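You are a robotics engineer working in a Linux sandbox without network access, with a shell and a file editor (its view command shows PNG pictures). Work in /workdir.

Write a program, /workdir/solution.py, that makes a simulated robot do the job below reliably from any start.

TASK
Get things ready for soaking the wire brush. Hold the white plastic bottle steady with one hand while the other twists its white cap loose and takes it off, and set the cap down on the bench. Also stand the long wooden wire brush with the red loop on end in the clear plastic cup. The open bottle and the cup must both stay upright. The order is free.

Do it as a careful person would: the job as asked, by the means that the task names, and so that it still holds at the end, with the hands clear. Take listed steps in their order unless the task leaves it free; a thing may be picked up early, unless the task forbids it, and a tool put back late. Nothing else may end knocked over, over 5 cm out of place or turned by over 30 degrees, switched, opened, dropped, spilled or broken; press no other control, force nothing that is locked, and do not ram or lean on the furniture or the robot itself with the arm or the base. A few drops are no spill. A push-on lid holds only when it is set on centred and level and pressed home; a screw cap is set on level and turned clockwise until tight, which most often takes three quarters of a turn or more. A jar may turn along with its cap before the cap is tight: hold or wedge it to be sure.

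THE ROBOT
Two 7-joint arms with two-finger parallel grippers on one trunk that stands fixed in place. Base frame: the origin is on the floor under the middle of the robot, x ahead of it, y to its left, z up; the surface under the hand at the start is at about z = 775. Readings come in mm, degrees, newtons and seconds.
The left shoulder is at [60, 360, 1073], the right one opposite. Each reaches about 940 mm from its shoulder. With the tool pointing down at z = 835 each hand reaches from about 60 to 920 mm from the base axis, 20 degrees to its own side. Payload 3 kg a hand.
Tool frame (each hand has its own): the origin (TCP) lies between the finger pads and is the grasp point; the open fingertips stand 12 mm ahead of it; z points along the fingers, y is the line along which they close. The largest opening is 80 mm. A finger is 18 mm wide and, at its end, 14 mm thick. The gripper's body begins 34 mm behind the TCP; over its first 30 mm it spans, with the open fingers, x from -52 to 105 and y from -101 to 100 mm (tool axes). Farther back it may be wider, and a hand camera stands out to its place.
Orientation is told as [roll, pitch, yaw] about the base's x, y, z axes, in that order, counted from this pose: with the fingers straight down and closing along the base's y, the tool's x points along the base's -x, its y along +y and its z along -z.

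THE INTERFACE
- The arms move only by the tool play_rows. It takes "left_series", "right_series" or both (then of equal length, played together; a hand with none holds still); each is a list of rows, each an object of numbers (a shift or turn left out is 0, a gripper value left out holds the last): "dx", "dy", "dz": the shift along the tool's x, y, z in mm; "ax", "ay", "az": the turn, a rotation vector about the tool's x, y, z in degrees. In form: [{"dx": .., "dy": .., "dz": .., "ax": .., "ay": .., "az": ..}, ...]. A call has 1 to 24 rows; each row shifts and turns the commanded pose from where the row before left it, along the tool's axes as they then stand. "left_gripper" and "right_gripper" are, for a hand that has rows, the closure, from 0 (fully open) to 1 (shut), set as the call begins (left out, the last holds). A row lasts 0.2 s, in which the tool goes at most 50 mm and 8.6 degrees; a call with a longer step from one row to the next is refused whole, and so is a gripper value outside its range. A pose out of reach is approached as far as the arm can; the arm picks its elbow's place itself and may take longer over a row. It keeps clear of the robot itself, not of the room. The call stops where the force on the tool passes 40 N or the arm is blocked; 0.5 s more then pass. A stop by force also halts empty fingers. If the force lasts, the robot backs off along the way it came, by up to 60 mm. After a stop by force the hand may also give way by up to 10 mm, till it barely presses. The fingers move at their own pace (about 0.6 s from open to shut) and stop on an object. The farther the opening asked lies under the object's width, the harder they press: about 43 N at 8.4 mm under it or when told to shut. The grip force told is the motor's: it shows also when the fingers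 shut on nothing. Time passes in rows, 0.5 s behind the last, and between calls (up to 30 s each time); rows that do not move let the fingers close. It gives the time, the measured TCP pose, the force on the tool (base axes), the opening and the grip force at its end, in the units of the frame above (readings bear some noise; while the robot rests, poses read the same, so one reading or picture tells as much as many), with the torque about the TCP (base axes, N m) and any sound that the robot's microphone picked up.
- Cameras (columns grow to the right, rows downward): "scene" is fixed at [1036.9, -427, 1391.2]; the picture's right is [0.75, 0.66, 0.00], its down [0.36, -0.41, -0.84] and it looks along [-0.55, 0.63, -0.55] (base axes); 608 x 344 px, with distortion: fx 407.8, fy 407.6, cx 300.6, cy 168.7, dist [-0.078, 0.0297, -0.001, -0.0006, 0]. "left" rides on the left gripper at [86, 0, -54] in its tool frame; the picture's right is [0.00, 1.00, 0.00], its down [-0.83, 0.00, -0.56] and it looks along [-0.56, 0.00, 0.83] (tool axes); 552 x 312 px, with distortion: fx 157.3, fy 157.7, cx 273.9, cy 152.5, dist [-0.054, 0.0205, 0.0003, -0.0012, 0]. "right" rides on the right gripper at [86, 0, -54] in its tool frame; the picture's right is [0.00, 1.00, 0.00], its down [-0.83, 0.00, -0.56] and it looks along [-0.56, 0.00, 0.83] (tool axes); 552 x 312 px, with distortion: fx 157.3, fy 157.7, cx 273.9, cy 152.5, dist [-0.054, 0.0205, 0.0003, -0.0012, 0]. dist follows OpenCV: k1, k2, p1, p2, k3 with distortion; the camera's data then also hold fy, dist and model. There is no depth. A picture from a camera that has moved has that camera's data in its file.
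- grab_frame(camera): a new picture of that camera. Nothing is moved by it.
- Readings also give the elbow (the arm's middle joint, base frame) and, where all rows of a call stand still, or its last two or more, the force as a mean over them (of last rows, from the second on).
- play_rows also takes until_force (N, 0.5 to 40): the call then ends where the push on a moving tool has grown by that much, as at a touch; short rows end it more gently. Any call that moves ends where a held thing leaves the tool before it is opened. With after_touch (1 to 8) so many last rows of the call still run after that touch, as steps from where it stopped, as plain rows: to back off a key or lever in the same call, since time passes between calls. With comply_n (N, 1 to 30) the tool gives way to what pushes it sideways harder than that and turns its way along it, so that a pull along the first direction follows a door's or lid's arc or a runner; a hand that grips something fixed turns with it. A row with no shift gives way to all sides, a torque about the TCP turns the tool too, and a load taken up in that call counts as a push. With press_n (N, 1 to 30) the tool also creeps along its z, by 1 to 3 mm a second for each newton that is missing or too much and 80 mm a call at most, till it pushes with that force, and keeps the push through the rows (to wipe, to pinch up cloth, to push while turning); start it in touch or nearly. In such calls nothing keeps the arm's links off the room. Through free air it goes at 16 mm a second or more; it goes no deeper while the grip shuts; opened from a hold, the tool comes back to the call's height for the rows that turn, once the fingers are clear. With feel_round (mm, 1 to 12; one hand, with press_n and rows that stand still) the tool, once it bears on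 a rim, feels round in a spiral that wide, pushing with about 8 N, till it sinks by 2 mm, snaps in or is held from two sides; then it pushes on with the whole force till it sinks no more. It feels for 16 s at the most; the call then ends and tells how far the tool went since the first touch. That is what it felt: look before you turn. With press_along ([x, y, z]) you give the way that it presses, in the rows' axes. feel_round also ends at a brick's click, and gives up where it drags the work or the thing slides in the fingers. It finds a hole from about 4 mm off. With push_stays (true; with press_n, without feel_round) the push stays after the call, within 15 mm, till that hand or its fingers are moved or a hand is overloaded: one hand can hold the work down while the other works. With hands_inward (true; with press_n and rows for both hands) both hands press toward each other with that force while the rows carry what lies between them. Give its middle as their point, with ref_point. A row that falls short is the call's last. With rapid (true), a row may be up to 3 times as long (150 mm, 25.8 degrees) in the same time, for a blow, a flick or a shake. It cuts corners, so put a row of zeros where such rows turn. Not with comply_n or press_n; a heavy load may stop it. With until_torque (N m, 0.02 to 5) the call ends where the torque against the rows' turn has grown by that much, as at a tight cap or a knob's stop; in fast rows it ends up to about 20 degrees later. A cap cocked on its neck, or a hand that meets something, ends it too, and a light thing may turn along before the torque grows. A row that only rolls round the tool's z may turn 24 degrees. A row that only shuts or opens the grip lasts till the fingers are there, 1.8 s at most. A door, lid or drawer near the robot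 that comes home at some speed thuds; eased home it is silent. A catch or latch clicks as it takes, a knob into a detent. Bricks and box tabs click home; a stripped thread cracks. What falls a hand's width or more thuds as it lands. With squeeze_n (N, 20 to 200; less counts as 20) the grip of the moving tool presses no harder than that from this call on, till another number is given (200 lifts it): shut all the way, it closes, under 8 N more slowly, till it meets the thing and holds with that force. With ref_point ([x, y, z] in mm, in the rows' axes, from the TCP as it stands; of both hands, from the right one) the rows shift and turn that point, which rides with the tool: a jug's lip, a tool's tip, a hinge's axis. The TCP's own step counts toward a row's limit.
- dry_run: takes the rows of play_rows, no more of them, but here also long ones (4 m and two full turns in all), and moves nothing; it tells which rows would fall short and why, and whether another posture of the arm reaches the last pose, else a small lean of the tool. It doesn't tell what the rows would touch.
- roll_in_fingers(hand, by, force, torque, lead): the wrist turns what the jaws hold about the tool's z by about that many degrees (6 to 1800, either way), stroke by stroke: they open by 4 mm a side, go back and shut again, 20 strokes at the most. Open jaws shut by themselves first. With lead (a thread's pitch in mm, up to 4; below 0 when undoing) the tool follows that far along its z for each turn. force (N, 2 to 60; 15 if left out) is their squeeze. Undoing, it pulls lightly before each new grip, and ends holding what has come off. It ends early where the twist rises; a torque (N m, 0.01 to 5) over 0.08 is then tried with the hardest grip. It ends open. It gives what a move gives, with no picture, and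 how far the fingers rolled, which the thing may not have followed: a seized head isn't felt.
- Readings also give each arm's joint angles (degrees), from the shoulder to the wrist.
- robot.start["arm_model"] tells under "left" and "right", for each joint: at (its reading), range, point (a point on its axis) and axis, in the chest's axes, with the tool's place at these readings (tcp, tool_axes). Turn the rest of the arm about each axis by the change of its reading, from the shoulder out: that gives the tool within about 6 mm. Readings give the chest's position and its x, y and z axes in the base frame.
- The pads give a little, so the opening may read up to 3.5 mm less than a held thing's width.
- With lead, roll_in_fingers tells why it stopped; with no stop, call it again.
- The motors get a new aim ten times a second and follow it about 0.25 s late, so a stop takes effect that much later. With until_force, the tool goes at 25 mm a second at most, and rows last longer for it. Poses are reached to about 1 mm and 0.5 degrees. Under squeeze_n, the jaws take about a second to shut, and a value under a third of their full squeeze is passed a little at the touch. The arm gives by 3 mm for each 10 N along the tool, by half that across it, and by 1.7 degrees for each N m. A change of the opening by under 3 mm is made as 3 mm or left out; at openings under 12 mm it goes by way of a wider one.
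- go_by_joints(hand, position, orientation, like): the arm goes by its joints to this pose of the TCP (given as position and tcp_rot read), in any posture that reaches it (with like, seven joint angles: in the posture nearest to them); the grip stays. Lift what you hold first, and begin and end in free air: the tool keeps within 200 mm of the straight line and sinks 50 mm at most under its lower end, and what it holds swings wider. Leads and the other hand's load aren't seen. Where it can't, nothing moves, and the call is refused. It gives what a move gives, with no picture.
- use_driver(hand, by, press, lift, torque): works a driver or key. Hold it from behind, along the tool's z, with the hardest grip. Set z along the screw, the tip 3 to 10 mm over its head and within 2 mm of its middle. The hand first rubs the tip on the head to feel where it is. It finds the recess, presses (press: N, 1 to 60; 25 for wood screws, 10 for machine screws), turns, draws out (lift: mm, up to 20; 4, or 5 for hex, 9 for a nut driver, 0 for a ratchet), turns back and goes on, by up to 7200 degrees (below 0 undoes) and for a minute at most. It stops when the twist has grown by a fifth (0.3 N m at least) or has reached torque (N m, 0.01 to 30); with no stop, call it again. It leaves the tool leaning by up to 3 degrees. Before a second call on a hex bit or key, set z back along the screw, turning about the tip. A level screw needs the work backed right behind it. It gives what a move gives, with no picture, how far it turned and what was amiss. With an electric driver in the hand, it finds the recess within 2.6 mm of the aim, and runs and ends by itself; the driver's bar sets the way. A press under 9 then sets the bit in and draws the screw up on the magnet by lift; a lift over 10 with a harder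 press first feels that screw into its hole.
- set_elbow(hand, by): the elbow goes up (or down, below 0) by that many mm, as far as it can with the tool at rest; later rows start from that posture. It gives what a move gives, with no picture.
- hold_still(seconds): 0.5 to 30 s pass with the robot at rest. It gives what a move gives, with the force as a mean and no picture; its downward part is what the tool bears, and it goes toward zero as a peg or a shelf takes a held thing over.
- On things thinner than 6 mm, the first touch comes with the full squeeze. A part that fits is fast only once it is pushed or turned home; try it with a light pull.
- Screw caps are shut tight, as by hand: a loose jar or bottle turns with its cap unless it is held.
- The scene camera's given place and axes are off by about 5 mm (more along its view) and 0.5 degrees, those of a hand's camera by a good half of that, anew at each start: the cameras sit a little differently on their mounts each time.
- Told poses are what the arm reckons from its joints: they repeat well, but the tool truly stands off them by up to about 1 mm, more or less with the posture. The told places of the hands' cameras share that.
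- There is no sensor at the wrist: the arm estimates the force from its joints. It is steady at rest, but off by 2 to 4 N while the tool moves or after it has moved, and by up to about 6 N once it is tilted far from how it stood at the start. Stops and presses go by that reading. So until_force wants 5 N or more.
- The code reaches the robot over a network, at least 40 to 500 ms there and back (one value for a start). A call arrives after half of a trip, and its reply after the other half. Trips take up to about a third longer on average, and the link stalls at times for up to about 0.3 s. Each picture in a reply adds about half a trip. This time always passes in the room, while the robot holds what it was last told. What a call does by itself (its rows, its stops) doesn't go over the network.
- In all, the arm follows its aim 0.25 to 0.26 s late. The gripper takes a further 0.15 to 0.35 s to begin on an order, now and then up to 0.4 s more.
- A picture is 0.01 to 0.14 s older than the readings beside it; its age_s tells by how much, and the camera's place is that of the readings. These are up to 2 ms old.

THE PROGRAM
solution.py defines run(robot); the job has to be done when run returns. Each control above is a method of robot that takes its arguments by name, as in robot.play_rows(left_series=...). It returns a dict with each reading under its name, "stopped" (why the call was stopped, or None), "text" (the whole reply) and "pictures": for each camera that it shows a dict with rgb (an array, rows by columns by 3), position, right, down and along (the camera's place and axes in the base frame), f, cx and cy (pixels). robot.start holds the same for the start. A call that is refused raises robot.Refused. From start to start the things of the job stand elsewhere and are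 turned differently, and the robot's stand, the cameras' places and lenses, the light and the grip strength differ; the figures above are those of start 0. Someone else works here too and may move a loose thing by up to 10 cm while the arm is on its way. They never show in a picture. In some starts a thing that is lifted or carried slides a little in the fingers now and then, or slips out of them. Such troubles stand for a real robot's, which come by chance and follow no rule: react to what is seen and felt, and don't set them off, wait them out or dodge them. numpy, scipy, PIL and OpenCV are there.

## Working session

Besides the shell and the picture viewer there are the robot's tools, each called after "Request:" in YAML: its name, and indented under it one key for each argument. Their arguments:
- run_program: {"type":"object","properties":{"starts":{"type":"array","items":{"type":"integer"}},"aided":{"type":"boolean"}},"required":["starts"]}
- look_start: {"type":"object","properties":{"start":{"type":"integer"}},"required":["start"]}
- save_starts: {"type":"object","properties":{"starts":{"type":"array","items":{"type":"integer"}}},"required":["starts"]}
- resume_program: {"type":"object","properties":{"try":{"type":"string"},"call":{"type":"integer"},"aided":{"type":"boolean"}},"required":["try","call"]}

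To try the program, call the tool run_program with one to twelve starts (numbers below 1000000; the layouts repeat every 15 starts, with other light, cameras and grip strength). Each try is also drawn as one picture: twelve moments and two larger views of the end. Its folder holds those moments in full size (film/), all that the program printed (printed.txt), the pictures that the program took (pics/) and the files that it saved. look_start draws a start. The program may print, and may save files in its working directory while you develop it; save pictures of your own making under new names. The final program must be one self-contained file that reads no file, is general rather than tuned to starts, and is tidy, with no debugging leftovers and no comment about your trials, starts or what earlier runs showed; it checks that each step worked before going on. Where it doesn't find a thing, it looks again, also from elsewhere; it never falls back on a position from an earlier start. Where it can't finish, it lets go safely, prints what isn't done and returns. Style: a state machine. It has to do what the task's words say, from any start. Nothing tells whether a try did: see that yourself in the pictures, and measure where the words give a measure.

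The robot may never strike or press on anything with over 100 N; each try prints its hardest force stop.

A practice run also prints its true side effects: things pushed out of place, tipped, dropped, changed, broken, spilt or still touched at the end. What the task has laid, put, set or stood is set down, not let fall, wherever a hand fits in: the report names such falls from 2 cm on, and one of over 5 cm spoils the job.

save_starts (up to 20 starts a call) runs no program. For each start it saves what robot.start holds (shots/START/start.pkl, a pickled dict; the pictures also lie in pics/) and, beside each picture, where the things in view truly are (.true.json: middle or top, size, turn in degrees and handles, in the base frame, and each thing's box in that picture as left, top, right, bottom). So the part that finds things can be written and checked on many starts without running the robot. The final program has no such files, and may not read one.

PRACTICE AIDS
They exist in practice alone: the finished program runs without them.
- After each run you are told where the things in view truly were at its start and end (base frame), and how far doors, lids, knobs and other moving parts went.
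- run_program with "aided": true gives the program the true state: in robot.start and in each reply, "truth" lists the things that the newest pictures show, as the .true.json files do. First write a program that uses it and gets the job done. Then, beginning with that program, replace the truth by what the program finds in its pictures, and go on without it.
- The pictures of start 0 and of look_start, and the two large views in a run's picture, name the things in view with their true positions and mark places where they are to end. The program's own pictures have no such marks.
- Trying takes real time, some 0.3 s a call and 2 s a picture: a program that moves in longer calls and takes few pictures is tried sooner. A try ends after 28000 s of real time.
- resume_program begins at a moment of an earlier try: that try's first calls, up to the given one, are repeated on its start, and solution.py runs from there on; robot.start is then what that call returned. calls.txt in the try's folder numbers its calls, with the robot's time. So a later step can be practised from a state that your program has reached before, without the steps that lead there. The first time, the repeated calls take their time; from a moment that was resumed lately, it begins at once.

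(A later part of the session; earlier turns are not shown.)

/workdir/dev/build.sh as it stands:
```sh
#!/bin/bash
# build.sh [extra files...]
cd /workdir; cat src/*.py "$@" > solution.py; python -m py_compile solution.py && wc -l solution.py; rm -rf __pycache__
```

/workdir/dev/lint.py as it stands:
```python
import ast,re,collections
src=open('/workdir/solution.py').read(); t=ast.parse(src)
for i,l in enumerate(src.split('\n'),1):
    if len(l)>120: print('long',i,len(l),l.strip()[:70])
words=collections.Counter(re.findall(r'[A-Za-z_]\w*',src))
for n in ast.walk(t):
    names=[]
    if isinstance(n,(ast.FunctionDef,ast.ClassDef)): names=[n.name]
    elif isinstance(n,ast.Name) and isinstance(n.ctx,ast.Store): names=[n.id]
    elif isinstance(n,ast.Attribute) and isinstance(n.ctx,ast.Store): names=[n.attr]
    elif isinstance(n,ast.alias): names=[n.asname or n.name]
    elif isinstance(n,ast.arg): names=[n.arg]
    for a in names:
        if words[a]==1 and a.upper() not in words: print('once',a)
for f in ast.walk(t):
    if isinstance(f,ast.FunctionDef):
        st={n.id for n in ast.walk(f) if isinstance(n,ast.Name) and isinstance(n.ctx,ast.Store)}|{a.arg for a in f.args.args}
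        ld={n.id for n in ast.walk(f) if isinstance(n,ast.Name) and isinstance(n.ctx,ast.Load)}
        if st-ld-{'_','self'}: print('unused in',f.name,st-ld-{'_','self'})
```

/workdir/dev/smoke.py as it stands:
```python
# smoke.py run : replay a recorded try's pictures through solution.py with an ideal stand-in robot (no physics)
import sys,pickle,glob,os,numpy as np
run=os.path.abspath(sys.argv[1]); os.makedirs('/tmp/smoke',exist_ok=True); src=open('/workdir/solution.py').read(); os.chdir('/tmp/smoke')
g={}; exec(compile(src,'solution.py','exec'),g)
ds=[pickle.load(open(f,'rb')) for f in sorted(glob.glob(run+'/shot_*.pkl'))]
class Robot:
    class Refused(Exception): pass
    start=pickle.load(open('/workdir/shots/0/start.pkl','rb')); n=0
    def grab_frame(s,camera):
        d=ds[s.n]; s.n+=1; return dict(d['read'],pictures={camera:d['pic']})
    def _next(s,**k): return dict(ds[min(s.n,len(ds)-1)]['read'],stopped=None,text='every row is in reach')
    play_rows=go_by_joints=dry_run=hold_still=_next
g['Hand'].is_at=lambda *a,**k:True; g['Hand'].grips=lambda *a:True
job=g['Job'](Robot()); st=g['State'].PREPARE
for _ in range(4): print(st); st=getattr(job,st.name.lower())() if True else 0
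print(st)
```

```bash
cd /workdir; cat src/65_plan.py
```

```text
# ---------------------------------------------------------------- planning

HIGH, HIGH_WITH_BRUSH = 1100.0, 1180.0  # heights from which a hand may swing round freely
OVER_ALL_THINGS, LIFT = 950.0, 185.0  # LIFT takes a thing from the bench to that height
HOLD_HEIGHT, HOLD_TILT, HOLD_SHORT = 868.0, 20.0, 8.0
CAP_GRIP_HEIGHT, CAP_BELOW_TCP, CAP_LIFT = 934.0, 14.0, 35.0
STROKE = 70.0
CAP_OPENING, BRUSH_OPENING, PASS_OPENING = 48.0, 42.0, 56.0
BRUSH_LEAN = 14.0
# places along the brush where the fingers close square
BUTT, LOOP_GRIP, BARE_STICK, HEAD = -103.0, -68.5, (14, 3, -8, 30), (60, 72, 84)

# lead holds the poses by which the hand gets to the first of the others; without any it swings there
Route = namedtuple("Route", "arm opening poses postures merit lead", defaults=[()])


def between(a, b, share):
    swing = Rotation.from_matrix(a.R.T @ b.R).as_rotvec()
    return Pose(a.p + share * (b.p - a.p), a.R @ Rotation.from_rotvec(share * swing).as_matrix())


def stacked(poses):
    return Pose(np.array([pose.p for pose in poses]), np.array([pose.R for pose in poses]))


def sphere_gaps(middles, radii, others):
    """For each row of spheres, the least gap to the other spheres."""
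    gaps = np.full(middles.shape[:-1], np.inf)
    for radius in np.unique(others[:, 3]):
        tree = cKDTree(others[others[:, 3] == radius, :3])
        gaps = np.minimum(gaps, tree.query(middles, distance_upper_bound=radius + 130)[0] - radius)
    return (gaps - radii).min(-1)


def room_round(scene, middles, radii, skip, other, lowest=BENCH + 8):
    """For each row of spheres, the least gap to the things and to the other arm; -1 if they get too low."""
    gaps = (scene.clearance(middles, skip) - radii).min(-1)
    if other is not None:
        gaps = np.minimum(gaps, sphere_gaps(middles, radii, other))
    return np.where((middles[..., 2] - radii).min(-1) > lowest, gaps, -1)


def room_for_hand(scene, tools, gap, skip=(), other=None):
    bulk, tips = (part[:, :3] @ tools.R.transpose(0, 2, 1) + tools.p[:, None]
                  for part in (HAND_BODY, hand_fingers(gap)))
    return np.minimum(room_round(scene, bulk, HAND_BODY[:, 3], skip, other),
                      room_round(scene, tips, 0, {*skip, "brush"}, other, lowest=0))


def find_routes(scene, arms, paths, gap, skip=(), least=5.0, height=HIGH, posture=None, other=None, limit=240):
    """Yield routes along these (merit, poses) paths that are free and in reach, the better ones first.

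    A route begins at a gate at the given height, or else from a given posture. The fingers may
    touch the bench and the brush, and the hand the things named in skip; other holds the spheres
    of the other arm.
    """
    def follow(arm, chosen):
        ways = [poses if posture is not None else [arm.gate(poses[0], height), *poses] for _, poses in chosen]
        seeds = arm.seeds if posture is None else np.atleast_2d(posture)
        q, good, steps = np.tile(seeds, (len(ways), 1)), np.arange(len(ways) * len(seeds)), 40
        room, leeway, postures = np.full(len(q), 30.0), np.full(len(q), 30.0), []
        for leg, share in [(0, 0)] + list(itertools.product(range(len(ways[0]) - 1), (0.25, 0.5, 0.75, 1))):
            tools = stacked([between(way[leg], way[leg + 1], share) for way in ways])
            which = good // len(seeds)
            q[good], reached = arm.solve(Pose(tools.p[which], tools.R[which]), q[good], steps)
            room[good] = np.minimum.reduce([room[good], room_for_hand(scene, tools, gap, skip, other)[which],
                                            room_round(scene, arm.links(q[good]), arm.RADII, skip, other)])
            leeway[good] = np.minimum(leeway[good], arm.leeway(q[good]))
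            good, steps = good[reached & (room[good] > least) & (leeway[good] > least_leeway)], 8
            if not len(good):
                return []
            if share in (0, 1):
                postures.append(q.copy())
        elbow = arm.links(q[good])[:, 0, 2]
        merits = room[good] + 0.6 * leeway[good] + np.minimum(elbow - 1250, 0) / 15
        best = {i // len(seeds): (i, merit) for merit, i in sorted(zip(merits, good))}
        return [Route(arm, gap, ways[k], [at[i] for at in postures], merit + chosen[k][0])
                for k, (i, merit) in best.items()]

    if not paths:
        return
    least_leeway = np.clip(0.6 * least, 5, 9)
    room = room_for_hand(scene, stacked([poses[-1] for _, poses in paths]), gap, skip, other)
    order = np.argsort([-merit - min(gap, 30) for (merit, _), gap in zip(paths, room)])
    queues = [[paths[i] for i in order if room[i] > least and all(arm.slack(pose) > 8 for pose in paths[i][1])][:limit]
              for arm in arms]
    for first in range(0, limit, 24):
        routes = [route for arm, queue in zip(arms, queues) if queue[first:]
                  for route in follow(arm, queue[first:first + 24])]
        yield from sorted(routes, key=lambda route: -route.merit)[:6]


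def pointing_down(yaw):
    return turn("z", yaw) @ DOWN


def yaw_of(pose):
    """The heading of a tool whose fingers close level."""
    return np.degrees(np.arctan2(-pose.R[0, 1], pose.R[1, 1]))


def watch_routes(scene, arm, start, posture, target, shapes):
    """Routes to poses from which the camera sees a target while the other arm takes these shapes in turn."""
    paths = []
    for spot, height, yaw in itertools.product(square_grid(target, 320, 80), (1090, 1200), range(-90, 91, 45)):
        pose = Pose(at_height(spot, height), pointing_down(yaw))
        camera = place(pose, HAND_CAMERA)
        back, aside, below = (target - camera) @ pose.R * [-1, 1, 1]
        if 0.1 * below < back < 0.85 * below and abs(aside) < below and arm.slack(pose) > 20:
            paths.append((-0.15 * np.linalg.norm(target - camera) - 0.1 * abs(yaw), [start, pose], camera))
    sight = np.linspace([camera for _, _, camera in paths], target, 14, axis=1)[:, :-2]
    first, later = (np.minimum(sphere_gaps(sight, 0, np.vstack(part)), 70) for part in (shapes[:2], shapes[1:]))
    first = np.minimum(first, 60 + scene.clearance(sight).min(1))
    paths = [(merit + (a + b) / 2, poses) for (merit, poses, _), a, b in zip(paths, first, later) if a > 10]
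    return find_routes(scene, [arm], paths, 80, least=25, posture=posture, other=np.vstack(shapes))


# ---------------------------------------------------------------- planning for the bottle

def hold_path(bottle, yaw):
    """Poses that bring the fingers round the bottle's body from the side, the camera underneath."""
    ahead = heading(yaw)
    hold = Pose(at_height(bottle, HOLD_HEIGHT) - HOLD_SHORT * ahead, turn("z", yaw) @ turn("y", HOLD_TILT - 90) @ DOWN)
    return [shifted(hold, up * UP - back * ahead) for up, back in ((55, 80), (0, 30), (0, 0))]


def twist_path(bottle, yaw):
    """Poses over the cap and at the beginning and end of a stroke round it."""
    cap = at_height(bottle, CAP_GRIP_HEIGHT)
    begin, end = (Pose(cap, pointing_down(yaw + way * STROKE / 2)) for way in (-1, 1))
    return [raised(begin, 45), begin, end]


def cap_routes(scene, arm, start, posture, least=12):
    """Routes that carry the cap from a pose in the air to a bare spot where it is in nothing's way."""
    scene = scene.changed(cap=None)
    spots = square_grid(BENCH_MIDDLE, BENCH_SPAN, 20)
    bare = np.minimum.reduce([scene.room.bare_round(spots), scene.clearance(spots + 10 * UP),
                              *(scene.off_way_home(name, spots) - 40 for name in ("bottle", "cup"))])
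    merits = 0.4 * np.minimum(bare, 60) - 0.1 * np.linalg.norm(spots - at_height(start.p, BENCH), axis=1)
    if scene.brush is not None:
        merits += 0.25 * np.minimum(cKDTree(place(scene.brush, BRUSH_SHAPE)).query(spots)[0], 200)
    paths = []
    for i, swing in itertools.product(np.flatnonzero(bare > 34), range(-150, 151, 15)):
        down = Pose(spots[i] + CAP_BELOW_TCP * UP, turn("z", swing) @ start.R)
        paths.append((merits[i] - 0.03 * abs(swing), [start, Pose(at_height(down.p, start.p[2]), down.R), down]))
    return find_routes(scene, [arm], paths, CAP_OPENING, (), least, posture=posture, limit=720)


def cap_taking_routes(scene, arms):
    """Routes that take the cap up from the bench."""
    takes = [Pose(scene.cap + (CAP_BELOW_TCP + 1) * UP, pointing_down(yaw)) for yaw in range(-180, 180, 15)]
    return find_routes(scene, arms, [(0, [raised(take, LIFT), take]) for take in takes], PASS_OPENING, {"cap"}, 8)


def twist_routes(scene, arms, hold):
    """Routes on which the other hand twists the cap."""
    paths = [(0, twist_path(scene.bottle, yaw_of(hold.poses[-1]) + flip)) for flip in (0, 180)]
    return find_routes(scene, [arm for arm in arms if arm is not hold.arm], paths, CAP_OPENING, {"bottle"}, least=0,
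                       other=np.vstack([hold.arm.spheres(posture, 76) for posture in hold.postures[1:]]))


def hold_routes(scene, arms, least):
    """Routes for holding the bottle that leave the other hand room to twist its cap."""
    paths = [(0, hold_path(scene.bottle, yaw)) for yaw in range(-110, 111, 5)]
    holds = itertools.islice(find_routes(scene, arms, paths, 80, {"bottle"}, least), 8)
    return (hold for hold in holds if any(twist_routes(scene, arms, hold)))


def exit_routes(scene, arm, start, posture, other):
    """Routes that bring a hand up into free air past the other arm."""
    gates = [Pose(at_height(spot, HIGH), start.R) for spot in square_grid(start.p, 240, 60)]
    paths = [(-0.03 * distance(gate.p, start.p), [start, gate]) for gate in gates]
    return find_routes(scene, [arm], paths, 80, least=0, posture=posture, other=other)


# ---------------------------------------------------------------- planning to shift the bottle or the cup

def top_grasps(name, yaw, tilt):
    """Tool poses, from a foot at the origin, that take the bottle by its top or the cup by the wall under its rim."""
    R = pointing_down(yaw) @ turn("y", tilt)
    if name == "bottle":
        return [Pose((CAP_GRIP_HEIGHT - 1 - BENCH) * UP, R)]
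    return [Pose(100 * UP + 37.5 * out, turn(np.cross(UP, out), 5) @ R) for out in (R[:, 1], -R[:, 1])]


def shift_routes(scene, arms, name, to, tilts=(0,), least=8):
    """Routes that take the bottle or the cup from above and carry it just over the bench."""
    line = np.linspace(scene.foot(name), to, 12) + 12 * UP
    gaps = scene.clearance(line, {name})
    if scene.room.bare_round(line[-1:])[0] < 44 or gaps[-1] < 44 or gaps.min() < min(gaps[0] - 1, 44):
        return iter(())
    paths = []
    for yaw, tilt in itertools.product(range(-180, 180, 15), tilts):
        for grasp in top_grasps(name, yaw, tilt):
            take, put = shifted(grasp, scene.foot(name)), shifted(grasp, to)
            paths.append((-0.03 * abs(yaw) - 0.3 * abs(tilt), [raised(take, 70), take, put, raised(put, 70)]))
    return find_routes(scene, arms, paths, CAP_OPENING, {name}, least)


def room_making_routes(scene, arms, name, routes_in):
    """Yield routes that carry a thing to where routes_in(scene, arms, least) finds a way on, the nearest first."""
    for radius, count, least in ((33, 12, 18), (33, 24, 14), (65, 14, 18), (100, 18, 18), (145, 24, 16), (200, 24, 14)):
        found = []
        for foot in scene.home(name) + ring(radius, 0, count):
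            for route in itertools.islice(shift_routes(scene, arms, name, foot), 1):
                for next_route in itertools.islice(routes_in(scene.moved(name, foot), arms, least), 1):
                    found.append(route._replace(merit=next_route.merit))
        yield from sorted(found, key=lambda route: -route.merit)


def homing_routes(scene, arms, name):
    """Yield routes that carry a thing back to where it stood, or else near it."""
    feet = scene.home(name) + np.vstack([np.zeros(3), ring(15, 0, 8), ring(30, 0, 12)])
    for least, foot in itertools.product((14, 8, 3), feet):
        yield from shift_routes(scene, arms, name, foot, (0, -15, 15, -30, 30), least)


# ---------------------------------------------------------------- planning for the brush

def stick_point(along):
    """The middle of what the fingers close on at a place along the brush."""
    return np.array([along, np.interp(along, (-100, -85, -64, -30, 35, 50), (0.5, -4.5, -4.5, 3, 3, -7)), 8.0])


def by_loop_end(grip):
    """Whether the fingers are at the loop end of the brush; grip is the brush's pose in the tool frame."""
    return inverse(grip).p[0] < -45


def grasp_at(along, tilt, flip=0, skew=0, roll=0):
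    """The tool pose, in the brush's frame, that takes it across its stick.

    The fingers lean toward the bristles by tilt; without flip the camera is on that side.
    """
    return Pose(stick_point(along), turn("z", skew) @ turn("x", roll) @ turn("y", -tilt) @ pointing_down(180 + flip))


def fingers_reach(R, opening, way):
    """How far the fingertips stand out from the TCP in a direction."""
    x, y, z = way @ R
    return 9 * abs(x) + (opening / 2 + 14) * abs(y) + max(12 * z, -8 * z)


def over_bench(pose, opening, gap):
    """A pose in the lying brush's frame, raised or lowered until the fingertips keep this gap from the bench."""
    return Pose(at_height(pose.p, gap + fingers_reach(pose.R, opening, -UP)), pose.R)


def grasp_table(alongs, skews, tilts, best_tilt=0, rolls=(0,)):
    """For each place along the lying brush and each skew, grasps in its frame with their merits."""
    return {(along, skew): [(-0.8 * abs(skew) - 0.1 * abs(along - alongs[0]) - 0.2 * abs(tilt - best_tilt) - abs(roll),
                             over_bench(grasp_at(along, tilt, flip, skew, roll), BRUSH_OPENING, 1.2))
                            for tilt, flip, roll in itertools.product(tilts, (0, 180), rolls)]
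            for along, skew in itertools.product(alongs, skews)}


STANDING_GRASPS = grasp_table((LOOP_GRIP,), (0, -4, 4, -8, 8), range(-8, 27, 2), best_tilt=18)
PASSING_GRASPS = grasp_table(BARE_STICK + HEAD, (0, -6, 6, -12, 12), range(-40, 41, 4))
DRAGGING_GRASPS = grasp_table((14, -8, 30, *HEAD, LOOP_GRIP, BUTT), (0, -8, 8), range(-42, 43, 6), rolls=(0, -7, 7))


def turned_about(pose, pivot, degrees):
    return Pose(pivot + turn("z", degrees) @ (pose.p - pivot), turn("z", degrees) @ pose.R)


def at_brush(brush, pose):
    """Place a pose that is given in the frame of a brush lying face up; for an overturned one it is mirrored."""
    lie = lie_of(brush)
    mirror = np.array([1, -1 if lie is OVERTURNED else 1, 1])
    return compose(compose(brush, inverse(lie)), Pose(mirror * pose.p, np.outer(mirror, mirror) * pose.R))


def slid(brush, slide):
    """The lying brush after a slide that is given in the same way."""
    return compose(at_brush(brush, slide), lie_of(brush))


def lie_in(grip):
    """How a held brush comes to lie when the fingers point down."""
    return OVERTURNED if grip.R[2, 2] > 0.5 else FACE_UP


def room_round_brush(scene, brush):
    return scene.clearance(place(brush, BRUSH_SHAPE), {"brush"}).min()


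def moves_freely(scene, end):
    """Whether the lying brush gets to this pose without being any more hemmed in on the way than it is."""
    shapes = np.array([place(between(scene.brush, end, share), BRUSH_SHAPE) for share in np.linspace(0, 1, 5)])
    crowding = np.maximum(8 - scene.clearance(shapes, {"brush"}), 0).sum(1)
    return crowding.max() < 1.2 * crowding[0] + 3


def grasp_routes(scene, arms, table, least):
    """Routes that bring the fingers round the lying brush, which has room to turn square between them."""
    brush, paths = scene.brush, []
    for (along, skew), grasps in table.items():
        if moves_freely(scene, slid(brush, turned_about(IDENTITY, stick_point(along), skew))):
            placed = ((merit, at_brush(brush, grasp)) for merit, grasp in grasps)
            paths += [(merit, [raised(grasp, LIFT), grasp]) for merit, grasp in placed]
    return find_routes(scene, arms, paths, BRUSH_OPENING, (), least)


def carry_routes(scene, arm, grip, paths, least, start=None, posture=None):
    """Yield routes that bring the held brush to these paths.

    From a given start it is carried just over the things, turned either way round; else it is swung there high up.
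    """
    scene, ways = scene.changed(brush=None), []
    if start is None:
        yield from find_routes(scene, [arm], paths, BRUSH_OPENING, (), least, HIGH_WITH_BRUSH, limit=480)
        return
    shape = np.vstack([HAND_BODY[:, :3], place(grip, BRUSH_SHAPE)])
    for merit, poses in paths:
        nearer = (yaw_of(poses[0]) - yaw_of(start) + 180) % 360 - 180
        for swing in [swing for swing in (nearer, nearer - np.copysign(360, nearer)) if abs(swing) < 300]:
            lead, unturned = [start], turned_about(poses[0], poses[0].p, -swing)
            for share in (1 / 3, 2 / 3):
                p, R = between(start, unturned, share)
                height = OVER_ALL_THINGS - (shape @ R[2]).min()
                lead.append(arm.gate(Pose(at_height(p, height), turn("z", share * swing) @ R), height))
            ways.append((merit - 0.03 * abs(swing), lead + poses))
    for route in find_routes(scene, [arm], ways, BRUSH_OPENING, (), least, posture=posture, limit=480):
        yield route._replace(lead=route.poses[1:4], poses=[route.poses[3], *route.poses[3:]],
                             postures=[route.postures[3], *route.postures[3:]])


def stand_path(cup, grip, yaw, lean_to):
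    """Poses that lower the brush, held as grip tells, into the cup, leaning, and then draw the hand back."""
    along = grip.R[:, 0]
    across = np.cross([0, 1, 0], along) / np.linalg.norm(np.cross([0, 1, 0], along))
    upright = np.c_[-UP, heading(yaw), heading(yaw - 90)] @ np.c_[along, across, np.cross(along, across)].T
    R = turn(heading(yaw + lean_to + 90), BRUSH_LEAN) @ upright
    tip = at_height(cup, BENCH + 5) - 7 * heading(yaw + lean_to)
    inside = Pose(tip - R @ place(grip, BRUSH_TIP), R)
    return [raised(inside, 170), raised(inside, 130), inside, shifted(inside, -60 * R[:, 2])]


def stand_routes(scene, arm, grip, least, *start):
    """Routes that stand the brush in the cup, by preference leaning away from a bottle that has to go home."""
    shun, paths = np.zeros(3), []
    if scene.astray("bottle"):
        shun = (scene.bottle + scene.home("bottle")) / 2 - scene.cup
        shun *= 20 / np.linalg.norm(shun)
    for yaw, lean_to in itertools.product(range(-180, 180, 12), range(-135, 181, 45)) if by_loop_end(grip) else ():
        merit = -0.15 * min(abs(lean_to), 180 - abs(lean_to)) - shun @ heading(yaw + lean_to)
        paths.append((merit, stand_path(scene.cup, grip, yaw, lean_to)))
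    return carry_routes(scene, arm, grip, paths, least, *start)


def lay_routes(scene, arm, grip, *start):
    """Routes that lay the carried brush on a bare part of the bench, as flat as the hand allows."""
    spots = square_grid(BENCH_MIDDLE, 300, 30)
    paths = []
    for spot, yaw in itertools.product(spots[scene.room.bare_round(spots) > 30], range(-180, 180, 30)):
        flat = Pose(spot, turn("z", yaw))
        laid = compose(flat, lie_in(grip))
        room = min(room_round_brush(scene, laid), scene.room.bare_round(place(laid, BRUSH_SHAPE)).min())
        for slope in (0, 8, 16) * int(room > 20):
            R = turn(flat.R[:, 1], slope) @ laid.R
            down = compose(Pose(place(laid, BRUSH_TIP) - R @ BRUSH_TIP, R), inverse(grip))
            paths.append((0.3 * min(room, 70) - 2 * slope, [raised(down, LIFT), down]))
    return carry_routes(scene, arm, grip, paths, 10, *start)


def pass_plans(scene, giver, taker, grip, least, *start):
    """Yield routes on which one hand offers the brush over the bench and the other takes it by the loop end."""
    side, offers = SIDE[giver.side], []
    for x, rise, swing, slope in itertools.product((540, 620), (10, 60, 110), (60, 90, 120), (0, 20, 40)):
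        R = turn("z", side * swing) @ turn("y", slope) @ lie_in(grip).R
        offer = compose(Pose(np.array([x, 0, OVER_ALL_THINGS + rise - R[2] @ BRUSH_TIP]), R), inverse(grip))
        back = shifted(offer, -70 * offer.R[:, 2])
        offers.append((-0.2 * rise, [offer, back, shifted(back, [0, side * 120, 0])]))
    air = scene.changed(brush=None)
    for offer in itertools.islice(carry_routes(air, giver, grip, offers, 25, *start), 12):
        brush = compose(offer.poses[-3], grip)
        other = np.vstack([giver.spheres(q, BRUSH_OPENING) for q in offer.postures[-3:]])
        grasps = [compose(brush, grasp_at(LOOP_GRIP - 5, tilt)) for tilt in (70, 90, 110)]
        paths = [(-3 * i, [shifted(grasp, -back * grasp.R[:, 2]) for back in (200, 80, 0)])
                 for i, grasp in enumerate(grasps)]
        for take in find_routes(air, [taker], paths, PASS_OPENING, (), 15, HIGH_WITH_BRUSH, other=other):
            held = compose(inverse(take.poses[-1]), brush)
            if any(stand_routes(scene, taker, held, least, *(start and (take.poses[-1], take.postures[-1])))):
                yield offer, take


def take_routes(scene, arms, least):
    """Yield routes that take the lying brush, with the cup at home: by the loop end, else farther on to pass it on."""
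    if scene.astray("cup") and scene.off_way_home("cup", place(scene.brush, BRUSH_SHAPE)).min() < 50:
        return
    scene = scene.restored("cup")
    for table in (STANDING_GRASPS, PASSING_GRASPS):
        for route in itertools.islice(grasp_routes(scene, arms, table, least), 6):
            grip, start = compose(inverse(route.poses[-1]), scene.brush), (route.poses[1], route.postures[1])
            taker = next(arm for arm in arms if arm is not route.arm)
            if any(stand_routes(scene, route.arm, grip, max(least, 11), *start) if by_loop_end(grip)
                   else pass_plans(scene, route.arm, taker, grip, max(least, 11), *start)):
                yield route._replace(merit=route.merit + 10 * by_loop_end(grip))


def slides_freely(scene, end):
    """Whether the lying brush gets to this pose without meeting anything, and lies on bare bench there."""
    return moves_freely(scene, end) and scene.room.bare_round(place(end, [[-40, 0, 0], [40, 0, 0]])).min() > 5


def side_touches(spot, push, opening, gap):
    """Ways to touch a spot of the lying brush, the fingertips this gap over the bench: merit, pose before, pose."""
    touches = []
    for yaw, tilt, roll in itertools.product((90, -90) if opening else range(0, 360, 15), range(-30, 31, 10),
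                                             (0,) if opening else (0, -10, 10, -20, 20)):
        R = turn("z", yaw) @ turn("y", -tilt) @ turn("x", roll) @ DOWN
        touch = over_bench(Pose(spot - fingers_reach(R, opening, push) * push, R), opening, gap)
        touches.append((-0.2 * (abs(tilt) + abs(roll)), shifted(touch, -7 * push), touch))
    return touches


def push_table():
    """Ways to push the brush sideways, in its frame: merit, opening, outcome and touches.

    Spread fingers round its middle steer it. Shut fingers at one end swing it about the other.
    """
    table = []
    for along, edge, opening in ((25, 10, 48), (2, -4, 48), (-84, 7, 0), (-84, -19, 0), (-60, 7, 0), (-60, -18, 0),
                                 (-38, -5, 0), (38, 9, 0), (78, 4, 0), (78, -22, 0)):
        spot, push = np.array([along, edge, 0.0]), np.array([0.0, -np.sign(edge), 0.0])
        touches = side_touches(spot, push, opening, 3.0)
        rates = (0, -0.25, 0.25, -0.5, 0.5) if opening else (np.degrees(-np.sign(edge * along) / (abs(along) + 68)),)
        for way, rate in itertools.product((30, 50, 70, 95), rates):
            outcome = shifted(turned_about(IDENTITY, spot, way * rate), way * push)
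            table.append((-way * (0.1 + 0.2 * abs(rate)), opening, outcome, touches))
    return table


PUSHES = push_table()


def push_routes(scene, arms, least, routes_in):
    """Yield routes on which the fingertips push the brush to where routes_in(scene, arms, least) finds a way on."""
    brush, found = scene.brush, []
    for merit, opening, outcome, touches in PUSHES:
        pushed = slid(brush, outcome)
        if not slides_freely(scene, pushed):
            continue
        paths = [(worth, [at_brush(brush, raised(begin, LIFT)), at_brush(brush, begin), at_brush(pushed, touch)])
                 for worth, begin, touch in touches]
        for route in itertools.islice(find_routes(scene, arms, paths, opening, (), 0.7 * least), 1):
            for take in itertools.islice(routes_in(scene.changed(brush=pushed), arms, least + 3), 1):
                found.append(route._replace(merit=merit + route.merit + take.merit))
    yield from sorted(found, key=lambda route: -route.merit)


def tipping_routes(scene, arms, least):
    """Routes on which the fingertips push the top of a brush that lies on its edge, so that it tips face up."""
    push, paths = heading(-90), []
    for along in (70, -70, 20):
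        for merit, begin, touch in side_touches(np.array([along, 6.0, 0.0]), push, 0, 19.0):
            poses = raised(begin, LIFT), begin, shifted(touch, 26 * push)
            paths.append((merit, [at_brush(scene.brush, pose) for pose in poses]))
    return find_routes(scene, arms, paths, 0, (), least)


def pinch_routes(scene, arms, least):
    return grasp_routes(scene, arms, DRAGGING_GRASPS, least)


def drag_routes(scene, arms, least):
    """Yield routes that pinch the brush anywhere and slide it to where it can be taken, the shortest first."""
    brush, pinches = scene.brush, list(itertools.islice(pinch_routes(scene, arms, least), 12))
    moves = itertools.product(square_grid(0, 120, 30), range(-60, 61, 15)) if pinches else ()
    for shift, swing in sorted(moves, key=lambda move: np.hypot(np.linalg.norm(move[0]), 1.5 * move[1])):
        dragged = shifted(turned_about(brush, brush.p, swing), shift)
        if slides_freely(scene, dragged):
            motion = compose(dragged, inverse(brush))
            paths = [(merit, [over, pinch, compose(motion, pinch), compose(motion, over)])
                     for _, _, (_, over, pinch), _, merit, _ in pinches]
            for route in itertools.islice(find_routes(scene, arms, paths, BRUSH_OPENING, (), least), 1):
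                if any(take_routes(scene.changed(brush=dragged), arms, least + 5)):
                    yield route


def brush_routes(scene, arms, least):
    """Routes that take the brush, or that shift it so that it can be taken."""
    return itertools.chain(take_routes(scene, arms, least), push_routes(scene, arms, least, take_routes),
                           drag_routes(scene, arms, least))


def cup_clearing_routes(scene, arms, least):
    """Yield routes that carry the cup out of the way of a hand that could then shift the brush."""
    cleared = scene.moved("cup", scene.cup - [400, 0, 0])
    shifts = [route for routes in (drag_routes(cleared, arms, least), push_routes(cleared, arms, least, take_routes),
                                   push_routes(cleared, arms, least, pinch_routes))
              for route in itertools.islice(routes, 2)]

    def shifts_in(scene, *_):
        for route in shifts:
            yield from find_routes(scene, [route.arm], [(0, route.poses[1:])], route.opening, (), least)

    yield from room_making_routes(scene, arms, "cup", shifts_in) if shifts else ()
```

```bash
cd /workdir; dev/build.sh; python dev/lint.py; OMP_NUM_THREADS=1 timeout 550 python dev/smoke.py runs/037_start116 2>&1 | tail -8; tail -5 solution.py; grep -n "open(\|pickle\|truth" solution.py | grep -v "\.open(\|def open" ; md5sum solution.py
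```

```text
2080 solution.py
State.PREPARE
State.SURVEY
State.CHOOSE
State.HOLD_BOTTLE
State.UNSCREW
        print("Not done: " + "; ".join(left) if left else "Done.")


def run(robot):
    Job(robot).run()
3eba558e37d6928feb9a4bea9cf3449b  solution.py
```

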